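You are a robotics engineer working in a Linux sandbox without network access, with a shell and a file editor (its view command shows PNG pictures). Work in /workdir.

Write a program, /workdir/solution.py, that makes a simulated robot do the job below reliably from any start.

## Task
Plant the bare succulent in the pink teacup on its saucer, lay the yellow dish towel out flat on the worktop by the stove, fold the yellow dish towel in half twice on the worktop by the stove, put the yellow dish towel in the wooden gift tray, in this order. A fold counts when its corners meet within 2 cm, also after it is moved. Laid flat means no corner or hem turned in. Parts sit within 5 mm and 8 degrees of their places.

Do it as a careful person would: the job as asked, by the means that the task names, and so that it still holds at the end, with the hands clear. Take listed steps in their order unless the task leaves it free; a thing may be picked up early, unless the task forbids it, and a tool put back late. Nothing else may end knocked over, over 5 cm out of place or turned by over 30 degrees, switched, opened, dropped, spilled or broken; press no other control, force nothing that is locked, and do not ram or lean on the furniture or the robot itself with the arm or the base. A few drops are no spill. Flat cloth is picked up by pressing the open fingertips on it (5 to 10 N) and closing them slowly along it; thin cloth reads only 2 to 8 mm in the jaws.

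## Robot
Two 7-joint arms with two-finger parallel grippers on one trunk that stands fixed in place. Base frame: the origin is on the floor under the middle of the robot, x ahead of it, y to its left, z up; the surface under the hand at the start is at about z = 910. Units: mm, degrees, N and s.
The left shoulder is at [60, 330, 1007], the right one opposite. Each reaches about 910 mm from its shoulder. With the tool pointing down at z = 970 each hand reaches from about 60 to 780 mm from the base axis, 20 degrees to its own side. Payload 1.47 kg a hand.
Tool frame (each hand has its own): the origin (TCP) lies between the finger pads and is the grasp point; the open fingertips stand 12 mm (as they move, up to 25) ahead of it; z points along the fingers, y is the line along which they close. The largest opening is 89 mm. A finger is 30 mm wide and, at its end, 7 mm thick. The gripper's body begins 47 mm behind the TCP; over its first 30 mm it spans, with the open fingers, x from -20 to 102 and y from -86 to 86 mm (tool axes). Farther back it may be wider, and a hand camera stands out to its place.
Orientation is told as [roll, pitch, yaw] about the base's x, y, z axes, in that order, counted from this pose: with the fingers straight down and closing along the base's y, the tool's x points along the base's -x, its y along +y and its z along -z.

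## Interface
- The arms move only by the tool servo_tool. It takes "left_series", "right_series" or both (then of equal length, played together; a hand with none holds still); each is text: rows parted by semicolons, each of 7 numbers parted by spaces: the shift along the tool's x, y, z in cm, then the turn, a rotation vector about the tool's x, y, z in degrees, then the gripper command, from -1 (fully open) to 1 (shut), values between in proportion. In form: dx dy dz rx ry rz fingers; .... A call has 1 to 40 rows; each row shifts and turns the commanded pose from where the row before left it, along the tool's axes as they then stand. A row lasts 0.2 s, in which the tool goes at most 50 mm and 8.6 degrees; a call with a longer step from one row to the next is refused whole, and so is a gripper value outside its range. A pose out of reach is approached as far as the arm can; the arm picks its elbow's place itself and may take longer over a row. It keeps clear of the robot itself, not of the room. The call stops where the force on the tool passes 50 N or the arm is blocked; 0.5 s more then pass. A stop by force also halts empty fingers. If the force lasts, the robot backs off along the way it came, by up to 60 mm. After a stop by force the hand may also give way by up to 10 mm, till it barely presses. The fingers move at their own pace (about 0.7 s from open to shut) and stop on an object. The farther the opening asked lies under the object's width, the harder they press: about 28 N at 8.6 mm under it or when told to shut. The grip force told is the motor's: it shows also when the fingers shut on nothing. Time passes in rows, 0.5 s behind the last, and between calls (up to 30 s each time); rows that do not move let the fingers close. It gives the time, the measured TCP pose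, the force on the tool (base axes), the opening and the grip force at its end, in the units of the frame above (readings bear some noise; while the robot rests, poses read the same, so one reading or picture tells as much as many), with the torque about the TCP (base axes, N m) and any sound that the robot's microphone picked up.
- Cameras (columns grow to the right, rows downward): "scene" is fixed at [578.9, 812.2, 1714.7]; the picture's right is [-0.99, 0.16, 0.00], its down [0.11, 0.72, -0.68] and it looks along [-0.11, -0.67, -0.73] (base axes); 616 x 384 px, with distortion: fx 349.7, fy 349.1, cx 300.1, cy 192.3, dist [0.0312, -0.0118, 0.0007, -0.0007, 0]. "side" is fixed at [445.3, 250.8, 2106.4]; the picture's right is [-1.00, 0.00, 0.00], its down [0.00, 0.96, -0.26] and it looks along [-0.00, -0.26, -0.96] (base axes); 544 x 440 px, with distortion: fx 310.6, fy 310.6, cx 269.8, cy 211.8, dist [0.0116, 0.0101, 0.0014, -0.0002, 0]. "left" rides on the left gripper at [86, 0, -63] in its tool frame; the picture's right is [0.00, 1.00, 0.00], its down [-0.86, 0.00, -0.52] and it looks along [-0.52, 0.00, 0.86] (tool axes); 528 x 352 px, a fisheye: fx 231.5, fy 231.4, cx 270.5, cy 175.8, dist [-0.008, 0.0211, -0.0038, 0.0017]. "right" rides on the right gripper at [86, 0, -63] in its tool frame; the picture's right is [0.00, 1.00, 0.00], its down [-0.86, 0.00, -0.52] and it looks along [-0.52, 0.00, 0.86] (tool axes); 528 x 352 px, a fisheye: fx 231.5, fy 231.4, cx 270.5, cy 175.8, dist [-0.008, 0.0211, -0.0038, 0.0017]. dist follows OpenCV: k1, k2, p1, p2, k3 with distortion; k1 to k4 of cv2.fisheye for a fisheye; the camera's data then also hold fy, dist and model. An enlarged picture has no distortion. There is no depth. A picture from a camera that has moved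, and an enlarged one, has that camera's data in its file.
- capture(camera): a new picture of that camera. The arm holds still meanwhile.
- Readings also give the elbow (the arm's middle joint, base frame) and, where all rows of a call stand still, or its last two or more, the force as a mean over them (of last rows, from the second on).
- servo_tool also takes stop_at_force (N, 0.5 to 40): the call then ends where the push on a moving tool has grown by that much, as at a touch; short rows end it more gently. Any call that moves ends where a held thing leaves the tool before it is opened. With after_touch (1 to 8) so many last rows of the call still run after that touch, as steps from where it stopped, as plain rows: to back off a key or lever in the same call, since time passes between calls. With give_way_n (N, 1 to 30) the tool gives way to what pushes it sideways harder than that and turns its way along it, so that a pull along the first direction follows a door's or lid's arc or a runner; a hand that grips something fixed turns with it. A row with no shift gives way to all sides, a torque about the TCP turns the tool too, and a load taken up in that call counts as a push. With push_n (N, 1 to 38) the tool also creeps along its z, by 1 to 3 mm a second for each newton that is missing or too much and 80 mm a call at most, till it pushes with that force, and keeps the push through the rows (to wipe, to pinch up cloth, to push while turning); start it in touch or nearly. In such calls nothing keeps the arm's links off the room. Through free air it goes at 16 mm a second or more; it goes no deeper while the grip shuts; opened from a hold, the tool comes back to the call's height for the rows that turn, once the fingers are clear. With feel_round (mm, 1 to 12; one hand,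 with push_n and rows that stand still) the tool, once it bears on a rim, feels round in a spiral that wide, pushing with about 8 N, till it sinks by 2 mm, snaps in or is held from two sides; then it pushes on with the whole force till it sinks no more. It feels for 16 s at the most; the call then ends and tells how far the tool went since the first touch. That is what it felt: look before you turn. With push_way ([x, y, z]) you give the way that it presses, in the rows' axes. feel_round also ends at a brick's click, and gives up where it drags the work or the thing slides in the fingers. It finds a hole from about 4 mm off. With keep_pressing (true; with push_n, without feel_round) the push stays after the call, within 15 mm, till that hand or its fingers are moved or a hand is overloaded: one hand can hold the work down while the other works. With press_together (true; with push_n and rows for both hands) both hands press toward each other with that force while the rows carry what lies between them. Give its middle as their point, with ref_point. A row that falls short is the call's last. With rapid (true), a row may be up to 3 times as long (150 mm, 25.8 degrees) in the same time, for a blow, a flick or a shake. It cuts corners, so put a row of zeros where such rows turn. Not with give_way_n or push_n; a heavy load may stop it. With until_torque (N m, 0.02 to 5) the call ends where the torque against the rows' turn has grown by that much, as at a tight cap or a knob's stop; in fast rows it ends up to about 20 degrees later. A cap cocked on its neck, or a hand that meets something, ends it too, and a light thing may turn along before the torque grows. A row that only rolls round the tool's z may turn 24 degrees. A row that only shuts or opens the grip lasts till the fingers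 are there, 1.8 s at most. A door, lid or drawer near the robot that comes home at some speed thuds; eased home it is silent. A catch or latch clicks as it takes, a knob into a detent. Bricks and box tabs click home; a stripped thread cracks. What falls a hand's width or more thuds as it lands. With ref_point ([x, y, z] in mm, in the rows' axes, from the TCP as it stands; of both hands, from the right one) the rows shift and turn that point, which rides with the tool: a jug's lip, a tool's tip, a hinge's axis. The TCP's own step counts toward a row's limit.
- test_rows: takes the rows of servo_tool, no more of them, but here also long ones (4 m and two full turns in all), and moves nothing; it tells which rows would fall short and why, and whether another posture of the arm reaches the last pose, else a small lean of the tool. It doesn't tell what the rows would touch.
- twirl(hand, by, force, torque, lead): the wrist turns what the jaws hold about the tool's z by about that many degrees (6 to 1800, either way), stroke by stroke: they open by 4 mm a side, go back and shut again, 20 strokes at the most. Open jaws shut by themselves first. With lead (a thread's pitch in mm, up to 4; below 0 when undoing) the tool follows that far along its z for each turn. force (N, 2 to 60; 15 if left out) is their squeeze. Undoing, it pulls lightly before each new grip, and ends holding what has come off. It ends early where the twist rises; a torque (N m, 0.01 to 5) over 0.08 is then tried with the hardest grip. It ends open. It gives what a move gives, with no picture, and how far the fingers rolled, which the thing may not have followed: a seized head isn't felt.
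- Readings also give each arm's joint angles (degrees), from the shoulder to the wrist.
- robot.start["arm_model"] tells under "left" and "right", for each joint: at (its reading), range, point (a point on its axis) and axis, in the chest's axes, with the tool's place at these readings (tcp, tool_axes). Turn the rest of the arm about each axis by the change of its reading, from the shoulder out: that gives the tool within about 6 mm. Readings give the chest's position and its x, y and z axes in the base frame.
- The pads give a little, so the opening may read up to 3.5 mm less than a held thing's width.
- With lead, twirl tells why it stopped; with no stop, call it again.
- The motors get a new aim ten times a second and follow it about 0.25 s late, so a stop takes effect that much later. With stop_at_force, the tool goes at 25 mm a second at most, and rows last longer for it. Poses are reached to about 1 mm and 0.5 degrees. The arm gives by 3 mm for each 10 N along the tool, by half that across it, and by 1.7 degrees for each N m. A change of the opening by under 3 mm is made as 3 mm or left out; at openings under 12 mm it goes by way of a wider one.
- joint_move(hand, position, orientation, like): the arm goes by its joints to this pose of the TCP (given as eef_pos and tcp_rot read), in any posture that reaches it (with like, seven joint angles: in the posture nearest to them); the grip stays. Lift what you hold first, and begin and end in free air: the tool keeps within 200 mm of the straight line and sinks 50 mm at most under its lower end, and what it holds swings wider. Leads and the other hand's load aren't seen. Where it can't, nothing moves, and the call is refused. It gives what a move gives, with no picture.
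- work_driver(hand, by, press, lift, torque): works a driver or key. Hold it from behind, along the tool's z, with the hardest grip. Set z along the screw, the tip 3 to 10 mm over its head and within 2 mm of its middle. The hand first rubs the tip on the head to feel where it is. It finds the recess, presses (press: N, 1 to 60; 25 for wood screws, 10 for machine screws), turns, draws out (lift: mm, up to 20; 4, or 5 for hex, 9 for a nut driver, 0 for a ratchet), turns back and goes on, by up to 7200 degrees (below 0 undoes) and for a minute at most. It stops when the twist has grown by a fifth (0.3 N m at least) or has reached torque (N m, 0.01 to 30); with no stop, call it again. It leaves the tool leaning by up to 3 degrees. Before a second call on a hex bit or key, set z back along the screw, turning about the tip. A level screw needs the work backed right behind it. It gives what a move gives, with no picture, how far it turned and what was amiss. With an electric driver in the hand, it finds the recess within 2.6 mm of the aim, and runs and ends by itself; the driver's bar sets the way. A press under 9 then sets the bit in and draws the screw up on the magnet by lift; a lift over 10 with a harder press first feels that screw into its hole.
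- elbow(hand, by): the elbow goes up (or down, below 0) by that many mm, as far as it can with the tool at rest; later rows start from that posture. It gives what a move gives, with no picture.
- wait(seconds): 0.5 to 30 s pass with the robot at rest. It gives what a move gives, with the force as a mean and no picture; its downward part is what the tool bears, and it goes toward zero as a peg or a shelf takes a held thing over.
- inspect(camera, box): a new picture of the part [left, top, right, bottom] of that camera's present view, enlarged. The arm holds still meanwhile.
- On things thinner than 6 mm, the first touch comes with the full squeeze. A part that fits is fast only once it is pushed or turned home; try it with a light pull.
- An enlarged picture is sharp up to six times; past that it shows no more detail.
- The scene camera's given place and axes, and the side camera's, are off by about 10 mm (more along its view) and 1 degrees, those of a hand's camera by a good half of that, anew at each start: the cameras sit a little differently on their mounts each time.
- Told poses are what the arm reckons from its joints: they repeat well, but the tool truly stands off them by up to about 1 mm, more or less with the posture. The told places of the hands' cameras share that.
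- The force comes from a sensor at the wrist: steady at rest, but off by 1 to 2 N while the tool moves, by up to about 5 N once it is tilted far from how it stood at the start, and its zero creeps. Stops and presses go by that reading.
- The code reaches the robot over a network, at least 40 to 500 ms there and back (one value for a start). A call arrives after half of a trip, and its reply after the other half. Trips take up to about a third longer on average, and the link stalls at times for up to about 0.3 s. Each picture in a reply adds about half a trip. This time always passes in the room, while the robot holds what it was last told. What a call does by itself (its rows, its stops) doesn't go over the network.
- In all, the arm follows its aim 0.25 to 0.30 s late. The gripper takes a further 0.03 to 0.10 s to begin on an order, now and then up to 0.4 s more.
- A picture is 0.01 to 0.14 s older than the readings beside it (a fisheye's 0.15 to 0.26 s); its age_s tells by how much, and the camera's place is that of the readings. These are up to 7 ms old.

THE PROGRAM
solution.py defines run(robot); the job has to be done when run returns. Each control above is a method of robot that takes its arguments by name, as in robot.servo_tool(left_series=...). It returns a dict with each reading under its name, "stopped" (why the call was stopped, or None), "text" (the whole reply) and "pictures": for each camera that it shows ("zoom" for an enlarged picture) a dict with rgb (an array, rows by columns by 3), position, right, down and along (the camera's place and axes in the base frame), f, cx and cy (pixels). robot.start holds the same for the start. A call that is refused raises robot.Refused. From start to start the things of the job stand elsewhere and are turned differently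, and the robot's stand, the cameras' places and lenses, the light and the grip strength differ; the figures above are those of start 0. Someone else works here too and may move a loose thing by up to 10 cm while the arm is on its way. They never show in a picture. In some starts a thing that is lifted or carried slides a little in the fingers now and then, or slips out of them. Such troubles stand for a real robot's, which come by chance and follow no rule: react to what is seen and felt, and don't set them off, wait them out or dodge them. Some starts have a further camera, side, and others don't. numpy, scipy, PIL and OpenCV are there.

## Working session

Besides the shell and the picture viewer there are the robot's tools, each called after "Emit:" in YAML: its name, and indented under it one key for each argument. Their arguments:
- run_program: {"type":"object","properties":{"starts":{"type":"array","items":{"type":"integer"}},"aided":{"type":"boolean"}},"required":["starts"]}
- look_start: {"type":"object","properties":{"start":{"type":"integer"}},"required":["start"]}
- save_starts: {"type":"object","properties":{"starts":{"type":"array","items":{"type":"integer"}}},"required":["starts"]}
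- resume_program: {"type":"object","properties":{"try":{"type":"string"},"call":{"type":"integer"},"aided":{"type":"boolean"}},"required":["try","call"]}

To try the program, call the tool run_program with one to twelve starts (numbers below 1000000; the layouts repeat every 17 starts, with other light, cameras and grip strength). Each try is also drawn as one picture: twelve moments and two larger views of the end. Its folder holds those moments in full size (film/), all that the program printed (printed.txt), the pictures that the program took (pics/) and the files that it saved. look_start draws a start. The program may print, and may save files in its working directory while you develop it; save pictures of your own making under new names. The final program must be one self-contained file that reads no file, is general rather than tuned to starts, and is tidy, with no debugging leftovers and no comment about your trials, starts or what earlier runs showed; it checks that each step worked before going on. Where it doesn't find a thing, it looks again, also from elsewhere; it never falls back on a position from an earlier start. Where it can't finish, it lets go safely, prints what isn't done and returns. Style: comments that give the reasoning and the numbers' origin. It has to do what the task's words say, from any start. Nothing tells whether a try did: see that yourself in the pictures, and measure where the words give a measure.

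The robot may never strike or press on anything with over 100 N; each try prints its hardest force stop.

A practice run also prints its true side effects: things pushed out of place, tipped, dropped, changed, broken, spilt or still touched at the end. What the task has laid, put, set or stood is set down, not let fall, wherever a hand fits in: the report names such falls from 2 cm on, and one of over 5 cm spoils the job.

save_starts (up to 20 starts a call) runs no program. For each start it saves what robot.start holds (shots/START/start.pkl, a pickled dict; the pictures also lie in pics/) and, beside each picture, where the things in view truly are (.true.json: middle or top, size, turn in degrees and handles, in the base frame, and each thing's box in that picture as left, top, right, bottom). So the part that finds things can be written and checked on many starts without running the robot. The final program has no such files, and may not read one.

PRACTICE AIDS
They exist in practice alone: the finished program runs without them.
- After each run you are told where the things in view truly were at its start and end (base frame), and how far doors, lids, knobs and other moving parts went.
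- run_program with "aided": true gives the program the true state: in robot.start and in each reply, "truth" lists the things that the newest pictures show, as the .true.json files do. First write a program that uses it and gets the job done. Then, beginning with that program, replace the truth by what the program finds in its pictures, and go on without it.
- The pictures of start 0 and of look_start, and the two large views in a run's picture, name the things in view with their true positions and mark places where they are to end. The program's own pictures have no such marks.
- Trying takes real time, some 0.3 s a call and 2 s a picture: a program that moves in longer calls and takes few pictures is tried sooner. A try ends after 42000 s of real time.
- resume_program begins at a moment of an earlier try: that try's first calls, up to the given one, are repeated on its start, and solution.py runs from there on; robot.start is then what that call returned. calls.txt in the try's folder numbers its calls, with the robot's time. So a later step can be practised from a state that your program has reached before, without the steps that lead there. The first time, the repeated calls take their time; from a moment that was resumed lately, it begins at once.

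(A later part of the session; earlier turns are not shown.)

View /workdir/v/m.png

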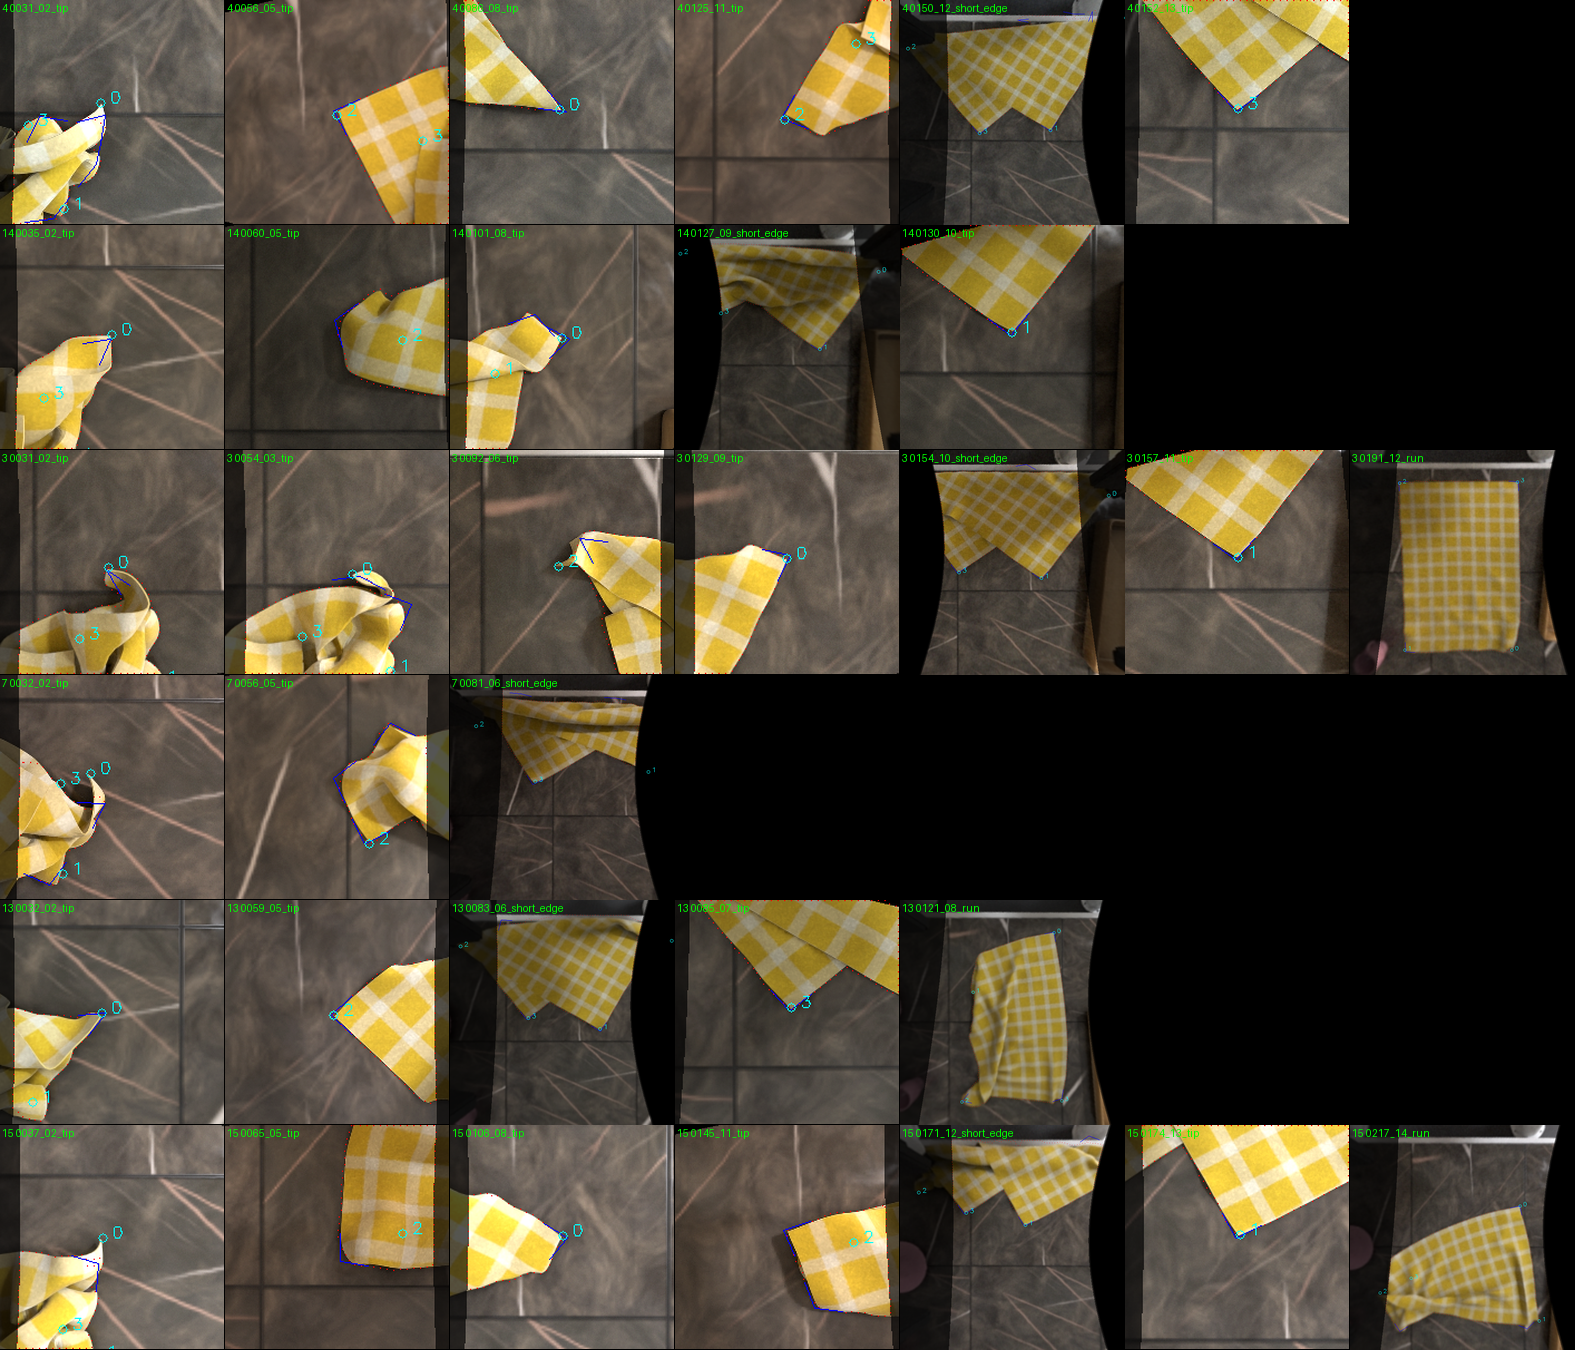

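```bash
cd /workdir && ls && ls src runs | head -100 && wc -l src/*.py && cat mk.sh && cat src/a_motion.py
```

```text
lay.py
lib.py
mc.py
mk.sh
mont.py
pics
room.py
runs
shots
solution.py
src
start0
summ.py
t1.py
t2.py
t3.py
t4.py
t5.py
v
runs:
002_start0
003_start0
004_start0
005_start0
006_start0
007_start0
008_start0
009_start8
010_start8
011_start0
012_start0
013_start0
014_start0
015_start0
016_start1
016_start14
016_start9
017_start16
018_start14
018_start3
018_start4
018_start7
019_start4
020_start14
020_start3
020_start4
020_start7
021_start13
021_start14
021_start15
021_start3
021_start4
021_start7

src:
a_motion.py
b_view.py
c_eyes.py
d_cloth.py
e1.py
e10.py
e11.py
e12.py
e13.py
e14.py
e2.py
e3.py
e4.py
e5.py
e6.py
e7.py
e8.py
e9.py
f_towel.py
x_debug.py
x_exp.py
xlib.py
y_dev.py
  210 src/a_motion.py
  123 src/b_view.py
   70 src/c_eyes.py
   90 src/d_cloth.py
   23 src/e1.py
   34 src/e10.py
   15 src/e11.py
   78 src/e12.py
   22 src/e13.py
   11 src/e14.py
   14 src/e2.py
   15 src/e3.py
   16 src/e4.py
   19 src/e5.py
   15 src/e6.py
   43 src/e7.py
   17 src/e8.py
   15 src/e9.py
  206 src/f_towel.py
   45 src/x_debug.py
   19 src/x_exp.py
   50 src/xlib.py
   48 src/y_dev.py
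 1198 total
cat src/a_motion.py src/b_view.py src/c_eyes.py src/d_cloth.py src/f_towel.py src/x_debug.py src/x_exp.py src/y_dev.py "$@" > solution.py && python3 -c "import ast;ast.parse(open('solution.py').read())"
import cv2
import numpy as np
from scipy import ndimage
from scipy.optimize import least_squares
from scipy.spatial.transform import Rotation

HANDS = ("left", "right")
OTHER = {"left": "right", "right": "left"}
SHOULDER = {"left": np.array([60.0, 330.0]), "right": np.array([60.0, -330.0])}
FINGERS_DOWN = np.diag([-1.0, 1.0, -1.0])  # the tool's axes at roll = pitch = yaw = 0
OPEN = 89.0                                # the largest opening, mm
UP = np.array([0.0, 0.0, 1.0])
SIDE = {"left": 1.0, "right": -1.0}        # the sign of y on each hand's own side
INWARD = {"left": 270.0, "right": 90.0}    # the yaw at which the cameras face each other
CRUISE = 1090.0                            # a TCP height that clears all but the far clutter


class Failed(Exception):
    """A step that could not be done; the text says what is missing."""


def unit(v):
    v = np.asarray(v, float)
    return v / max(np.linalg.norm(v), 1e-9)


def heading(v):
    return float(np.degrees(np.arctan2(v[1], v[0])))


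def way(degrees):
    return np.array([np.cos(np.radians(degrees)), np.sin(np.radians(degrees))])


def wrap(degrees):
    return (degrees + 180.0) % 360.0 - 180.0


def at(xy, z):
    return np.array([xy[0], xy[1], z], float)


def dist(a, b):
    return float(np.linalg.norm(np.asarray(a, float) - np.asarray(b, float)))


class Pose:
    """A tool pose with its opening.

    yaw is where the hand's camera faces with the fingers down (the jaws close across that
    way), and is not wrapped, so that it also says which way round the wrist goes. lean is a
    level vector: the fingers swing out toward it by its length in degrees.
    """

    def __init__(self, p, yaw, lean=(0.0, 0.0), width=OPEN):
        self.p, self.yaw = np.array(p, float), float(yaw)
        self.lean, self.width = np.array(lean, float), float(width)

    def but(self, **changes):
        return Pose(**{**vars(self), **changes})

    def shifted(self, by):
        return self.but(p=self.p + by)

    def toward(self, other, share):
        return Pose(**{k: v + (getattr(other, k) - v) * share for k, v in vars(self).items()})

    @property
    def axes(self):
        swing = Rotation.from_rotvec([self.lean[1], -self.lean[0], 0.0], degrees=True)
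        return (swing * Rotation.from_euler("z", self.yaw, degrees=True)).as_matrix() @ FINGERS_DOWN


def wrist_yaw(hand, xy, yaw):
    """The turn of this yaw that the wrist has: its stops lie where the camera faces away
    from the shoulder, so it covers the one full turn from that heading on."""
    out = heading(np.asarray(xy[:2]) - SHOULDER[hand])
    return out + (yaw - out) % 360.0


def wrist_room(hand, xy, yaw):
    """Degrees between this yaw and the wrist's stops."""
    return abs(wrap(yaw - heading(np.asarray(xy[:2]) - SHOULDER[hand])))


def stretch(hand, pose):
    """How far the wrist's bend would lie from the shoulder. By the arm's model the bend is
    247 mm behind the TCP and 76 mm beside the tool's axis, and the straight arm spans 649 mm."""
    z = pose.axes[:, 2]
    back = pose.p - 247 * z - at(SHOULDER[hand], 1007)
    return float(np.hypot(back @ z, np.linalg.norm(np.cross(back, z)) - 76))


def in_reach(hand, pose, toward=None):
    """The pose with the least lean that brings it well within reach. The lean is along the
    tool's x unless a heading is given, so that both fingertips stay level."""
    for degrees in range(0, 81, 2):
        for side in (way(pose.yaw), -way(pose.yaw)) if toward is None else (way(toward),):
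            leaned = pose.but(lean=pose.lean + degrees * side)
            if stretch(hand, leaned) < 628:
                return leaned
    return pose


def raised(hand, pose):
    """A high pose within reach: the fingers lean away from the shoulder as far as it takes."""
    return in_reach(hand, pose, heading(pose.p[:2] - SHOULDER[hand]))


def parked(hand):
    return Pose((270, SIDE[hand] * 400, 1200), INWARD[hand])


class Arms:
    """Turns poses in the base frame into rows, and keeps the newest readings."""

    def __init__(self, robot):
        self.robot, self.now = robot, robot.start
        self.aim = {}
        for hand in HANDS:
            held = self.now[hand + "_grip_force"] > 5
            self.aim[hand] = self.measured(hand, 0.0 if held else self.opening(hand))

    def call(self, name, **arguments):
        reply = getattr(self.robot, name)(**arguments)
        if "left_eef_pos" in reply:
            self.now = reply
        return reply

    def axes(self, hand):
        turn = Rotation.from_euler("xyz", self.now[hand + "_tcp_rot"], degrees=True)
        return turn.as_matrix() @ FINGERS_DOWN

    def place(self, hand):
        return np.array(self.now[hand + "_eef_pos"], float)

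    def opening(self, hand):
        return float(self.now[hand + "_gripper_width"])

    def force(self, hand):
        return np.array(self.now[hand + "_wrist_force"], float)

    def measured(self, hand, width):
        axes, p = self.axes(hand), self.place(hand)
        lean = unit(axes[:2, 2]) * np.degrees(np.arccos(np.clip(-axes[2, 2], -1, 1)))
        turn = Pose(p, 0, lean).axes.T @ axes
        yaw = -heading(turn[:2, 0])
        # The last joint reads zero with the camera facing the shoulder; it settles the turn.
        last = self.now[hand + "_joint angles"][6] * (1 if hand == "left" else -1)
        rough = heading(p[:2] - SHOULDER[hand]) + 180 + last
        return Pose(p, rough + wrap(yaw - rough), lean, width)

    def plan(self, goals, speed, turn_rate, least_rows):
        """Poses row by row through the goals, the hands in step."""
        track = {hand: [self.aim[hand]] for hand in goals}
        for leg in zip(*goals.values()):
            rows = least_rows
            for hand, goal in zip(goals, leg):
                start = track[hand][-1]
                turn = abs(goal.yaw - start.yaw) + dist(goal.lean, start.lean)
                rows = max(rows, dist(goal.p, start.p) / (0.2 * speed), turn / (0.2 * turn_rate))
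            rows = int(np.ceil(rows - 0.005))
            for hand, goal in zip(goals, leg):
                start = track[hand][-1]
                track[hand] += [start.toward(goal, (i + 1) / rows) for i in range(rows)]
        return track

    @staticmethod
    def series(poses):
        rows = []
        for a, b in zip(poses, poses[1:]):
            shift = a.axes.T @ (b.p - a.p) / 10
            turn = Rotation.from_matrix(a.axes.T @ b.axes).as_rotvec(degrees=True)
            grip = np.clip(1 - 2 * b.width / OPEN, -1, 1)
            rows.append(" ".join(f"{v:.4f}" for v in (*shift, *turn, grip)))
        return "; ".join(rows)

    def move(self, goals, speed=230.0, turn_rate=42.0, least_rows=1, **options):
        """Moves the hands through their goals ({hand: pose or list of poses}); True if all
        arrived. The default paces are just under a row's limits of 50 mm and 8.6 degrees."""
        goals = {h: g if isinstance(g, list) else [g] for h, g in goals.items()}
        track = self.plan(goals, speed, turn_rate, least_rows)
        rows = len(next(iter(track.values()))) - 1
        for first in range(0, rows, 40):
            part = {hand: poses[first:first + 41] for hand, poses in track.items()}
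            reply = self.call("servo_tool", **options,
                              **{h + "_series": self.series(p) for h, p in part.items()})
            arrived = not reply["stopped"]
            for hand, poses in part.items():
                real = self.measured(hand, poses[-1].width)
                arrived &= dist(real.p, poses[-1].p) < 8 or "push_n" in options
                self.aim[hand] = real
            if not arrived:
                return False
        return True

    def travel(self, goals):
        """Goes to the goals ({hand: pose}) up, across and down, never low over the things."""
        legs = {}
        for hand, goal in goals.items():
            start = self.aim[hand]
            level = max(CRUISE, min(start.p[2], goal.p[2]))
            legs[hand] = [raised(hand, pose.but(p=at(pose.p, max(pose.p[2], level))))
                          for pose in (start, goal)] + [goal]
        return self.move(legs, least_rows=0)

    def touch(self, hand, depth, force=3.0, speed=25.0):
        """Lowers the hand till it meets something; False if nothing came within the depth."""
        self.move({hand: self.aim[hand].shifted(-depth * UP)}, speed, stop_at_force=force)
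        return bool(self.now["stopped"])
```

```bash
cd /workdir && cat src/b_view.py src/c_eyes.py
```

```text
TABLE = 910.0                  # the worktop's height, from the task's description
FRONT, WALL = 198.0, 822.0     # its front edge and the wall behind it, as x


class Sheet:
    """A grid on which pictures are laid out: rows along x, columns along y, or along z if it
    stands upright."""

    def __init__(self, low, high, step, upright=False):
        self.low, self.step, self.upright = np.array(low, float), step, upright
        self.shape = tuple(np.round((np.array(high) - self.low) / step).astype(int) + 1)
        self.xy = self.point(np.moveaxis(np.indices(self.shape), 0, -1))

    @classmethod
    def around(cls, centre, half, step):
        return cls(np.asarray(centre[:2]) - half, np.asarray(centre[:2]) + half, step)

    def point(self, cell):
        return self.low + np.asarray(cell) * self.step

    def read(self, layer, xy):
        """The layer's values at these points; zero off the grid."""
        cells = np.moveaxis((np.asarray(xy) - self.low) / self.step, -1, 0)
        flat = ndimage.map_coordinates(layer.astype(np.float32), cells.reshape(2, -1), order=1)
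        return flat.reshape(cells.shape[1:])


class View:
    """A hand camera's picture with its pose. mount holds the camera's shift (mm) and turn
    (degrees) on the hand, in its own axes, against the place that the robot tells."""

    def __init__(self, hand, picture, mount):
        self.hand, self.picture, self.rgb = hand, picture, np.asarray(picture["rgb"])
        told = np.array([picture[k] for k in ("right", "down", "along")], float).T
        self.axes = told @ Rotation.from_rotvec(mount[3:], degrees=True).as_matrix()
        self.eye = np.array(picture["position"], float) + told @ mount[:3]
        self.focal = np.array([picture["f"], picture.get("fy", picture["f"])], float)
        self.middle = np.array([picture["cx"], picture["cy"]], float)

    def pixel(self, points):
        """Where the points lie in the picture, and whether they show there."""
        local = (np.asarray(points, float) - self.eye) @ self.axes
        across = np.maximum(np.linalg.norm(local[..., :2], axis=-1, keepdims=True), 1e-9)
        angle = np.arctan2(across, local[..., 2:])
        if self.picture.get("model") == "fisheye":
            radius = angle * np.polyval([*self.picture["dist"][::-1], 1.0], angle ** 2)
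        else:
            radius = np.tan(np.minimum(angle, 1.5))
        side = local[..., :2] / across
        uv = self.middle + self.focal * radius * side
        inside = (uv >= 1).all(-1) & (uv <= np.array(self.rgb.shape[1::-1]) - 2).all(-1)
        # The lens goes dark from 1.08 rad out; the fingertips begin 0.15 rad under its axis.
        return uv, inside & (angle[..., 0] < 1.05) & ((angle * side)[..., 1] < 0.13)

    def lay_out(self, sheet, level=TABLE):
        """The picture as seen square on to the sheet, true for what lies at that level."""
        points = np.dstack([sheet.xy, np.full(sheet.shape, level)])
        uv, seen = self.pixel(points[..., [0, 2, 1]] if sheet.upright else points)
        return cv2.remap(self.rgb, uv.astype(np.float32), None, cv2.INTER_LINEAR), seen


def grain_matches(views, sheet):
    """Pairs of places at which two views put the same patch of the worktop's grain."""
    half, search = 16, 11  # cells of 2 mm: 64 mm patches, and twice the mounts' stated error
    grains = []
    for view in views:
        rgb, seen = view.lay_out(sheet)
        grey = np.log(rgb.mean(2, dtype=np.float32) + 10)
        # Only the dark top itself lies at a known height: not its glare, nor what stands on it.
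        level = cv2.GaussianBlur(grey, (0, 0), 3)
        seen &= (level < np.median(level[seen]) + 0.5) & (vividness(rgb) < 0.3)
        clear = ndimage.minimum_filter(seen, 2 * half + 5, mode="constant")
        grains.append((cv2.GaussianBlur(grey, (0, 0), 0.8) - level, clear))
    found, edge = [], half + search
    for i, j in zip(*np.triu_indices(len(views), 1)):
        (one, clear), (two, clear_too) = grains[i], grains[j]
        spots = np.argwhere((clear & clear_too)[edge:-edge:half, edge:-edge:half]) * half + edge
        for r, c in spots:
            score = cv2.matchTemplate(two[r - edge:r + edge + 1, c - edge:c + edge + 1],
                                      one[r - half:r + half + 1, c - half:c + half + 1],
                                      cv2.TM_CCOEFF_NORMED)
            y, x = np.unravel_index(score.argmax(), score.shape)
            if score[y, x] > 0.55 and 0 < min(y, x) and max(y, x) < 2 * search:
                slope = np.array(np.gradient(score[y - 1:y + 2, x - 1:x + 2]))[:, 1, 1]
                bend = np.array([np.diff(score[y - 1:y + 2, x], 2), np.diff(score[y, x - 1:x + 2], 2)])
                shift = np.array([y, x]) - search - slope / np.minimum(bend[:, 0], -1e-6)
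                found.append((i, j, *sheet.point((r, c)), *sheet.point(shift + (r, c))))
    return np.array(found).reshape(-1, 6)


def vividness(rgb):
    smooth = cv2.GaussianBlur(rgb.astype(np.float32), (0, 0), 1.5)
    return np.ptp(smooth, axis=2) / (smooth.max(2) + 40)


def calibrate(views):
    """The cameras' mounts that make these views, taken with differently turned wrists, agree
    on the worktop's grain. The stated error of some 5 mm would miss the saucer's well."""
    sheet = Sheet((FRONT, -700), (WALL, 700), 2.0)
    mounts = np.zeros(12)

    def remounted(values):
        return [View(v.hand, v.picture, values.reshape(2, 6)[HANDS.index(v.hand)]) for v in views]

    for _ in range(2):
        current = remounted(mounts)
        matches = grain_matches(current, sheet)
        which = matches[:, :2].astype(int)
        points = np.dstack([matches[:, 2:].reshape(-1, 2, 2), np.full(which.shape, TABLE)])
        eyes, axes = np.array([v.eye for v in current]), np.array([v.axes for v in current])
        rays = np.einsum("nkij,nki->nkj", axes[which], points - eyes[which])

        def misses(values):
            trial = remounted(values)
            eye = np.array([v.eye for v in trial])[which]
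            ray = np.einsum("nkij,nkj->nki", np.array([v.axes for v in trial])[which], rays)
            hit = eye + ray * (TABLE - eye[..., 2:]) / ray[..., 2:]
            return np.r_[(hit[:, 0, :2] - hit[:, 1, :2]).ravel(), values / np.tile([6, 6, 6, .6, .6, .6], 2)]

        mounts = least_squares(misses, mounts, loss="cauchy", f_scale=1.0).x
    return dict(zip(HANDS, mounts.reshape(2, 6)))


CAMERA = np.array([86.0, 0.0, -63.0])    # a hand's camera in its tool frame
SIGHT = np.array([-0.26, 0.0, 0.966])    # the middle of its free view, clear of the fingertips


def vantage(hand, target, yaw, height):
    """A pose whose camera looks at the target from this far above it: straight down if the
    arm reaches, else from as little toward the shoulder as it takes."""
    for pull in range(0, 600, 10):
        eye = target + at(pull * unit(SHOULDER[hand] - target[:2]), height)
        pose = Pose(eye, yaw)
        for _ in range(8):
            pose.lean += np.degrees(unit(target - eye) - pose.axes @ SIGHT)[:2]
        pose.p = eye - pose.axes @ CAMERA
        if stretch(hand, pose) < 620:
            break
    return pose.but(yaw=wrist_yaw(hand, pose.p, yaw))


class Eyes:
    """The hands' cameras, with their mounts and colour casts as measured on the worktop."""

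    def __init__(self, arms):
        self.arms = arms
        self.mount = {hand: np.zeros(6) for hand in HANDS}
        self.cast = {}

    def snap(self, hand):
        picture = self.arms.call("capture", camera=hand)["pictures"][hand]
        return View(hand, picture, self.mount[hand])

    def close_up(self, hand, target, radius):
        """An enlarged picture of what lies within this radius of the target."""
        wide = self.snap(hand)
        uv, _ = wide.pixel(target)
        half = max(30, wide.focal[0] * np.arctan2(radius, dist(target, wide.eye)))
        size = np.array(wide.rgb.shape[1::-1])
        uv = np.clip(uv, 30, size - 30)
        box = np.r_[np.maximum(uv - half, 0), np.minimum(uv + half, size)]
        reply = self.arms.call("inspect", camera=hand, box=[int(v) for v in box])
        return View(hand, reply["pictures"]["zoom"], self.mount[hand])

    def survey(self):
        """Three views from each hand, a quarter turn apart, which settle the mounts and show
        the whole worktop."""
        views = []
        for x, y, z, turn, lean in ((400, 330, 1270, 0, (0, 0)), (500, 250, 1240, 90, (12, 0)),
                                    (420, 270, 1230, 180, (0, 0))):
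            self.arms.move({hand: Pose((x, SIDE[hand] * y, z), INWARD[hand] - SIDE[hand] * turn, lean)
                            for hand in HANDS})
            self.arms.call("wait", seconds=0.5)
            views += [self.snap(hand) for hand in HANDS]
        self.mount = calibrate(views)
        views = [View(view.hand, view.picture, self.mount[view.hand]) for view in views]
        sheet = Sheet((FRONT + 10, -500), (WALL - 10, 500), 4.0)
        for hand in HANDS:
            laid = [view.lay_out(sheet) for view in views if view.hand == hand]
            tone = np.log(np.vstack([rgb[seen] for rgb, seen in laid]) + 4.0)
            bare = tone[:, 1] < np.median(tone[:, 1])  # the darker half is worktop
            self.cast[hand] = np.median(tone[bare] - tone[bare, 1:2], axis=0)
        return views

    def tones(self, view, sheet, level=TABLE):
        """Layers of log brightness, red over green, and green over blue, with where they were
        seen. The colours count from the worktop's, which takes out light and camera."""
        rgb, seen = view.lay_out(sheet, level)
        tone = np.log(cv2.GaussianBlur(rgb.astype(np.float32), (0, 0), 0.8) + 4) - self.cast[view.hand]
        red, green, blue = np.moveaxis(tone.astype(np.float32), -1, 0)
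        return green, red - green, green - blue, seen
```

```bash
cd /workdir && cat src/d_cloth.py src/f_towel.py
```

```text
def gap_to(mask, step):
    """Each cell's distance from the mask, mm."""
    return cv2.distanceTransform((~mask).astype(np.uint8), cv2.DIST_L2, cv2.DIST_MASK_PRECISE) * step


def closed(mask, radius, step):
    return gap_to(gap_to(mask, step) > radius, step) > radius - step


def largest(mask):
    labels, count = ndimage.label(mask)
    return labels == 1 + np.argmax(np.bincount(labels.ravel(), minlength=2)[1:]) if count else mask


def outline(mask, sheet):
    """The mask's outer edge, anticlockwise from above, a point every 2 mm."""
    contours, _ = cv2.findContours(mask.astype(np.uint8), cv2.RETR_EXTERNAL, cv2.CHAIN_APPROX_NONE)
    ring = sheet.point(max(contours, key=len)[:, 0, ::-1])
    ring = ndimage.gaussian_filter1d(ring, 1.0, axis=0, mode="wrap")
    if cv2.contourArea(ring.astype(np.float32), True) < 0:
        ring = ring[::-1]
    ring = np.vstack([ring, ring[:1]])
    run = np.r_[0, np.cumsum(np.linalg.norm(np.diff(ring, axis=0), axis=1))]
    return np.array([np.interp(np.arange(0, run[-1], 2.0), run, v) for v in ring.T]).T


class Tip:
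    """A pointed place of the towel's outline. Its two hems leave it along the headings
    hems[0] and hems[1]; the cloth lies anticlockwise from the first."""

    def __init__(self, xy, hems):
        self.xy, self.hems = np.array(xy, float), tuple(hems)
        self.angle = (hems[1] - hems[0]) % 360
        self.inward = hems[0] + self.angle / 2


class Cloth:
    """The towel's outline in one view, laid out on a sheet at the given level."""

    def __init__(self, eyes, view, sheet, level=TABLE + 2):
        self.sheet, self.view, self.level, step = sheet, view, level, sheet.step
        light, red, yellow, self.seen = eyes.tones(view, sheet, level)
        # The checks measure about 1 in green over blue and 0.1 in red over green; the tray's
        # wood has 0.25 and 0.13.
        checks = self.seen & (yellow - 2 * red > 0.3) & (yellow > 0.45) & (red > -0.15)
        checks = ndimage.binary_opening(checks, iterations=max(1, round(1.5 / step)))
        # The bands between them, and along some hems, are 14 mm wide, no darker than the
        # checks, less red than wood and warmer than glare; the worktop is half as bright.
        blur = lambda layer: cv2.GaussianBlur(layer.astype(np.float32), (0, 0), 12 / step)
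        shade = blur(light * checks) / np.maximum(blur(checks), 1e-6)
        bright = light > np.maximum(shade, np.sum(light * checks) / max(checks.sum(), 1) - 0.15) - 0.3
        bands = bright & (yellow - 3 * red > 0.03) & (yellow + red > -0.13)
        body = bands & (gap_to(checks, step) < 24) | closed(checks, 9, step)
        body = ndimage.binary_opening(body & self.seen, iterations=max(1, round(1.5 / step)))
        self.mask = ndimage.binary_fill_holes(largest(closed(body, 4, step)))
        self.area = self.mask.sum() * step ** 2
        self.yellow, self.light = yellow, light
        self.ring = outline(self.mask, sheet) if self.area > 400 else np.zeros((0, 2))

    def tips(self):
        """The outline's corners of under 130 degrees that lie well inside the view."""
        ring, found = self.ring, []
        if len(ring) < 60:
            return found
        ahead, behind = np.roll(ring, -14, 0) - ring, np.roll(ring, 14, 0) - ring
        angle = np.degrees(np.arctan2(*behind.T[::-1]) - np.arctan2(*ahead.T[::-1])) % 360
        clear = self.sheet.read(gap_to(~np.pad(self.seen[1:-1, 1:-1], 1), self.sheet.step), ring) > 5
        for i in np.flatnonzero((angle == ndimage.minimum_filter1d(angle, 21, mode="wrap"))
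                                & (angle < 130) & clear):
            lines = []
            for sign in (1, -1):
                arm = ring[(i + sign * np.arange(3, 26)) % len(ring)]
                along = np.linalg.svd(arm - arm.mean(0))[2][0]
                lines.append((arm.mean(0), along * np.sign(along @ (arm[-1] - arm[0]))))
            (p, u), (q, v) = lines
            meet = p + u * np.linalg.lstsq(np.c_[u, -v], q - p, rcond=None)[0][0]
            found.append(Tip(meet if dist(meet, ring[i]) < 8 else ring[i], (heading(u), heading(v))))
        return found

    def weave(self, xy, radius):
        """The heading of the pattern's bands round a place (to a quarter turn), and how well
        they agree, from 0 to 1."""
        near = np.linalg.norm(self.sheet.xy - xy, axis=-1) < radius
        near &= gap_to(~self.mask, self.sheet.step) > 4
        gx, gy = np.gradient(cv2.GaussianBlur(self.yellow, (0, 0), 1.5 / self.sheet.step))
        slope = (gx + 1j * gy)[near]
        total = np.sum(slope ** 4 / (np.abs(slope) ** 2 + 1e-12))
        return float(np.degrees(np.angle(total)) / 4), abs(total) / (np.sum(np.abs(slope) ** 2) + 1e-12)


LONG, SHORT = 480.0, 320.0  # the towel's sides


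    """The towel is not as this step needs it; it is let go and looked at anew."""


def tips_ahead(width):
    """How far the fingertips stand ahead of the TCP at this opening (the fingers swing on
    links); felt by touching the worktop."""
    return np.interp(width, [0, 20, 40, 50, 60, 76, 89], [24.3, 24.8, 23.6, 22.5, 20.7, 16.7, 11.8])


class Pinch:
    """Where and how the jaws gather the cloth. steady is the level direction toward the
    finger that is to stay in place, so that the rest of the towel is not dragged along."""

    def __init__(self, xy, yaw, width, inward, steady=(0.0, 0.0)):
        self.xy, self.yaw, self.width = np.array(xy, float), yaw, width
        self.inward, self.steady = inward, np.array(steady, float)

    @classmethod
    def across(cls, tip, depth=18.0, width=46.0):
        """Closes across the tip: it takes up least cloth, but some tips only buckle downward."""
        return cls(tip.xy + depth * way(tip.inward), tip.inward, width, tip.inward)

    @classmethod
    def along(cls, tip, hem):
        """Closes along a hem, from just outside the corner to 60 mm in, the fingers' 30 mm
        wholly on the cloth: that raises a pleat at any corner."""
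        u, normal = way(tip.hems[hem]), tip.hems[hem] + (-90 if hem else 90)
        return cls(tip.xy + 25 * u + 15 * way(normal), normal, 70.0, tip.inward, u)


class Towel:
    """Handles the towel in the free strip of the worktop whose middle is at y = middle."""

    def __init__(self, arms, eyes, middle):
        self.arms, self.eyes, self.middle = arms, eyes, middle
        self.held = {}  # per holding hand: the corner's inward heading, counted from the yaw

    def look(self, hand, xy, half, height, yaw=None):
        target = at(xy, TABLE)
        self.arms.travel({hand: vantage(hand, target, INWARD[hand] if yaw is None else yaw, height)})
        view = self.eyes.snap(hand) if half > 150 else self.eyes.close_up(hand, target, half)
        return Cloth(self.eyes, view, Sheet.around(xy, half, 1.0))

    def carry(self, goals, **options):
        """A move that ends the step if a hand loses the cloth or cannot get there."""
        goals = {hand: [raised(hand, pose) for pose in poses] for hand, poses in goals.items()}
        arrived = self.arms.move(goals, **options)
        # A pleat reads 2 mm and more in the jaws, a single layer a little over 1.
        if any(self.arms.opening(hand) < 0.7 for hand in self.held):
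            raise Again("the towel slipped out")
        if not arrived and not ("stop_at_force" in options and self.arms.now["stopped"]):
            raise Again(self.arms.now["stopped"] or "a pose was out of reach")

    def pinch(self, pinches):
        """Pinches the cloth up ({hand: Pinch}) and lifts it a little; True if all hands hold."""
        arms, above = self.arms, {}
        for hand, pinch in pinches.items():
            yaw = pinch.yaw + (180 if wrist_room(hand, pinch.xy, pinch.yaw) < 20 else 0)
            pose = Pose(at(pinch.xy, TABLE + tips_ahead(pinch.width) + 22),
                        wrist_yaw(hand, pinch.xy, yaw), width=pinch.width)
            above[hand] = in_reach(hand, pose)
        arms.travel(above)
        for hand in pinches:
            arms.touch(hand, 32)
        # The arm gives 3 mm for 10 N, so 2.2 mm below the touch presses with about 7 N.
        closing = {hand: [arms.aim[hand].but(width=w).shifted(
            at(pinch.steady * (pinch.width - w) / 2, tips_ahead(w) - tips_ahead(pinch.width) - 2.2))
            for w in pinch.width * np.r_[1, np.linspace(1, 0, 7)]] for hand, pinch in pinches.items()}
        arms.move(closing)
        arms.move({hand: arms.aim[hand].but(width=0).shifted(35 * UP) for hand in pinches})
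        for hand, pinch in pinches.items():
            if arms.opening(hand) > 1.7:
                self.held[hand] = wrap(pinch.inward - arms.aim[hand].yaw)
        return all(hand in self.held for hand in pinches)

    def release(self, *hands, width=60.0):
        for hand in hands:
            self.held.pop(hand, None)
        self.arms.move({hand: self.arms.aim[hand].but(width=width) for hand in hands}, least_rows=2)

    def take_tip(self, hand, near, styles):
        """Looks closely at the tip near that place and pinches it, in each style in turn."""
        for style in styles:
            cloth = self.look(hand, near, 100, 200)
            tips = [tip for tip in cloth.tips() if dist(tip.xy, near) < 60]
            if not tips:
                break
            tip = min(tips, key=lambda tip: dist(tip.xy, near))
            if self.pinch({hand: style(tip)}):
                return tip
            self.release(hand)
            near = tip.xy
        raise Again("a corner could not be pinched")

    def take_heap(self, xy):
        """One hand takes the place that sticks out farthest, which is at or near a corner."""
        hand = "left" if xy[1] > -160 else "right"
        self.arms.travel({OTHER[hand]: parked(OTHER[hand])})
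        cloth = self.look(hand, xy, 260, 340, 180)
        centre = cloth.sheet.xy[cloth.mask].mean(0)
        tip = max(cloth.tips(), key=lambda tip: dist(tip.xy, centre) - 0.3 * tip.angle
                  - 0.3 * dist(tip.xy, SHOULDER[hand]))
        self.take_tip(hand, tip.xy, [Pinch.across, lambda tip: Pinch.across(tip, 30, 80)])
        self.held[hand] = 0.0  # a bunched grip has no way that it must face
        return hand

    def facing(self, hand, xy, inward):
        """The yaw that points the held corner's cloth this way, as far as the wrist allows."""
        out = heading(np.asarray(xy[:2]) - SHOULDER[hand])
        return float(np.clip(180 + wrap(inward - self.held[hand] - 180), out + 20, out + 340))

    def trail(self, holder):
        """Hangs the towel from one hand and drags its lowest corner out flat on the worktop;
        gives that corner's place and the length that hung."""
        arms, taker, side = self.arms, OTHER[holder], SIDE[holder]
        start, end = self.middle - side * 180, self.middle + side * 270
        hold = Pose((370, start, 1480), self.facing(holder, (370, start), INWARD[holder]), width=0)
        watch = Pose((330, start - side * 260, 1150), INWARD[taker], (0, side * 60))
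        watch.p[1] = np.clip(watch.p[1], -520, 520)
        up = arms.aim[holder].but(p=at(arms.aim[holder].p, 1300), lean=(0, 0))
        self.carry({holder: [up, hold], taker: [parked(taker), watch]})
        hanging = Cloth(self.eyes, self.eyes.snap(taker), Sheet((120, 880), (620, 1450), 2.0, True), start)
        if not len(hanging.ring):
            raise Again("the towel does not hang from the hand")
        length = hold.p[2] - hanging.ring[:, 1].min()
        # Going down more slowly than along, the tip trails instead of folding under.
        low = TABLE + length - 190
        path = ((370, start, min(hold.p[2], low + 210)), (385, start + 0.6 * (end - start), low), (400, end, low))
        self.carry({holder: [hold.but(p=p) for p in path]})
        cloth = self.look(taker, (385, end - side * 260), 260, 330)
        if not len(cloth.ring):
            raise Again("the towel's tip is not in view")
        return cloth.ring[np.argmax(np.linalg.norm(cloth.ring - (400, end), axis=1))], length

    def abreast(self, x, z, span, facing=0.0, lean=0.0):
        """Both hands side by side over the strip. Each corner points at the other hand, turned
        by facing toward the robot."""
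        poses = {}
        for hand in HANDS:
            xy = (x, self.middle + SIDE[hand] * span / 2)
            yaw = self.facing(hand, xy, INWARD[hand] - SIDE[hand] * facing)
            poses[hand] = in_reach(hand, Pose(at(xy, z), yaw, (lean, 0), 0), 0.0)
        return poses

    def through(self, *stations, **options):
        self.carry({hand: [poses[hand] for poses in stations] for hand in HANDS}, **options)

    def tauten(self, x, z, least, most, facing=0.0):
        """Draws the hands apart till the cloth pulls; gives how far apart they are then."""
        self.through(self.abreast(x, z, least, facing))
        self.through(self.abreast(x, z, most, facing), stop_at_force=2.5)
        return dist(self.arms.place("left"), self.arms.place("right"))

    def take_diagonal(self, xy):
        """Hand over hand to two opposite corners: whatever the towel hangs by, its lowest point
        is a corner, and from a corner it is the opposite one."""
        holder = self.take_heap(xy)
        for turn in range(4):
            taker = OTHER[holder]
            tip, length = self.trail(holder)
            hem = 0 if taker == "right" else 1  # the one that keeps the wrist from its stops
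            square = lambda tip: 72 < tip.angle < 108
            tip = self.take_tip(taker, tip, [lambda tip: Pinch.along(tip, hem) if square(tip) else Pinch.across(tip),
                                             lambda tip: Pinch.along(tip, 1 - hem)])
            span = self.tauten(470, 1250, length - 160, 590)
            print("  length", round(length), "span", round(span), "angle", round(tip.angle))
            if span > 450 and square(tip):
                return taker, span
            self.through(self.abreast(470, 1250, span - 100))
            self.release(holder)
            holder = taker
        raise Again("two opposite corners were not found")

    def take_short_edge(self, keeper, span):
        """Lays the towel down doubled along its diagonal. The free corners then stick out as two
        tips, and the one nearer to a hand shares a short edge with it."""
        taker, side = OTHER[keeper], SIDE[keeper]
        self.through(self.abreast(510, 1170, span - 4), self.abreast(260, 960, span - 4))
        self.release(taker)
        kept = self.arms.place(keeper)[:2]
        cloth = self.look(taker, (420, self.middle + side * 40), 260, 330)
        tips = [tip for tip in cloth.tips() if tip.xy[0] > 350 and 200 < dist(tip.xy, kept) < 345]
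        if not tips:
            raise Again("the doubled towel shows no corner")
        tip = max(tips, key=lambda tip: side * tip.xy[1])
        short = 0 if side > 0 else 1
        self.take_tip(taker, tip.xy, [lambda tip: Pinch.along(tip, short)] * 2)

    def spread(self):
        """Lifts the short edge, lets the far hem hang past the worktop's front and draws the
        towel back up over that edge, which smooths it."""
        arms = self.arms
        self.through({hand: arms.aim[hand].shifted(120 * UP) for hand in HANDS})
        span = self.tauten(400, 1430, 180, 330, 45) - 4
        print("  span", round(span)); cap('scene'); towel_truth('hang')
        self.through(self.abreast(175, 1410, span, 45, 30), self.abreast(160, 1310, span, 45, 10),
                     self.abreast(330, 1170, span, 45), self.abreast(560, 1000, span, 45),
                     self.abreast(680, 945, span, 45), speed=180)
        self.release(*HANDS, width=70)
        arms.travel({hand: parked(hand) for hand in HANDS})
```

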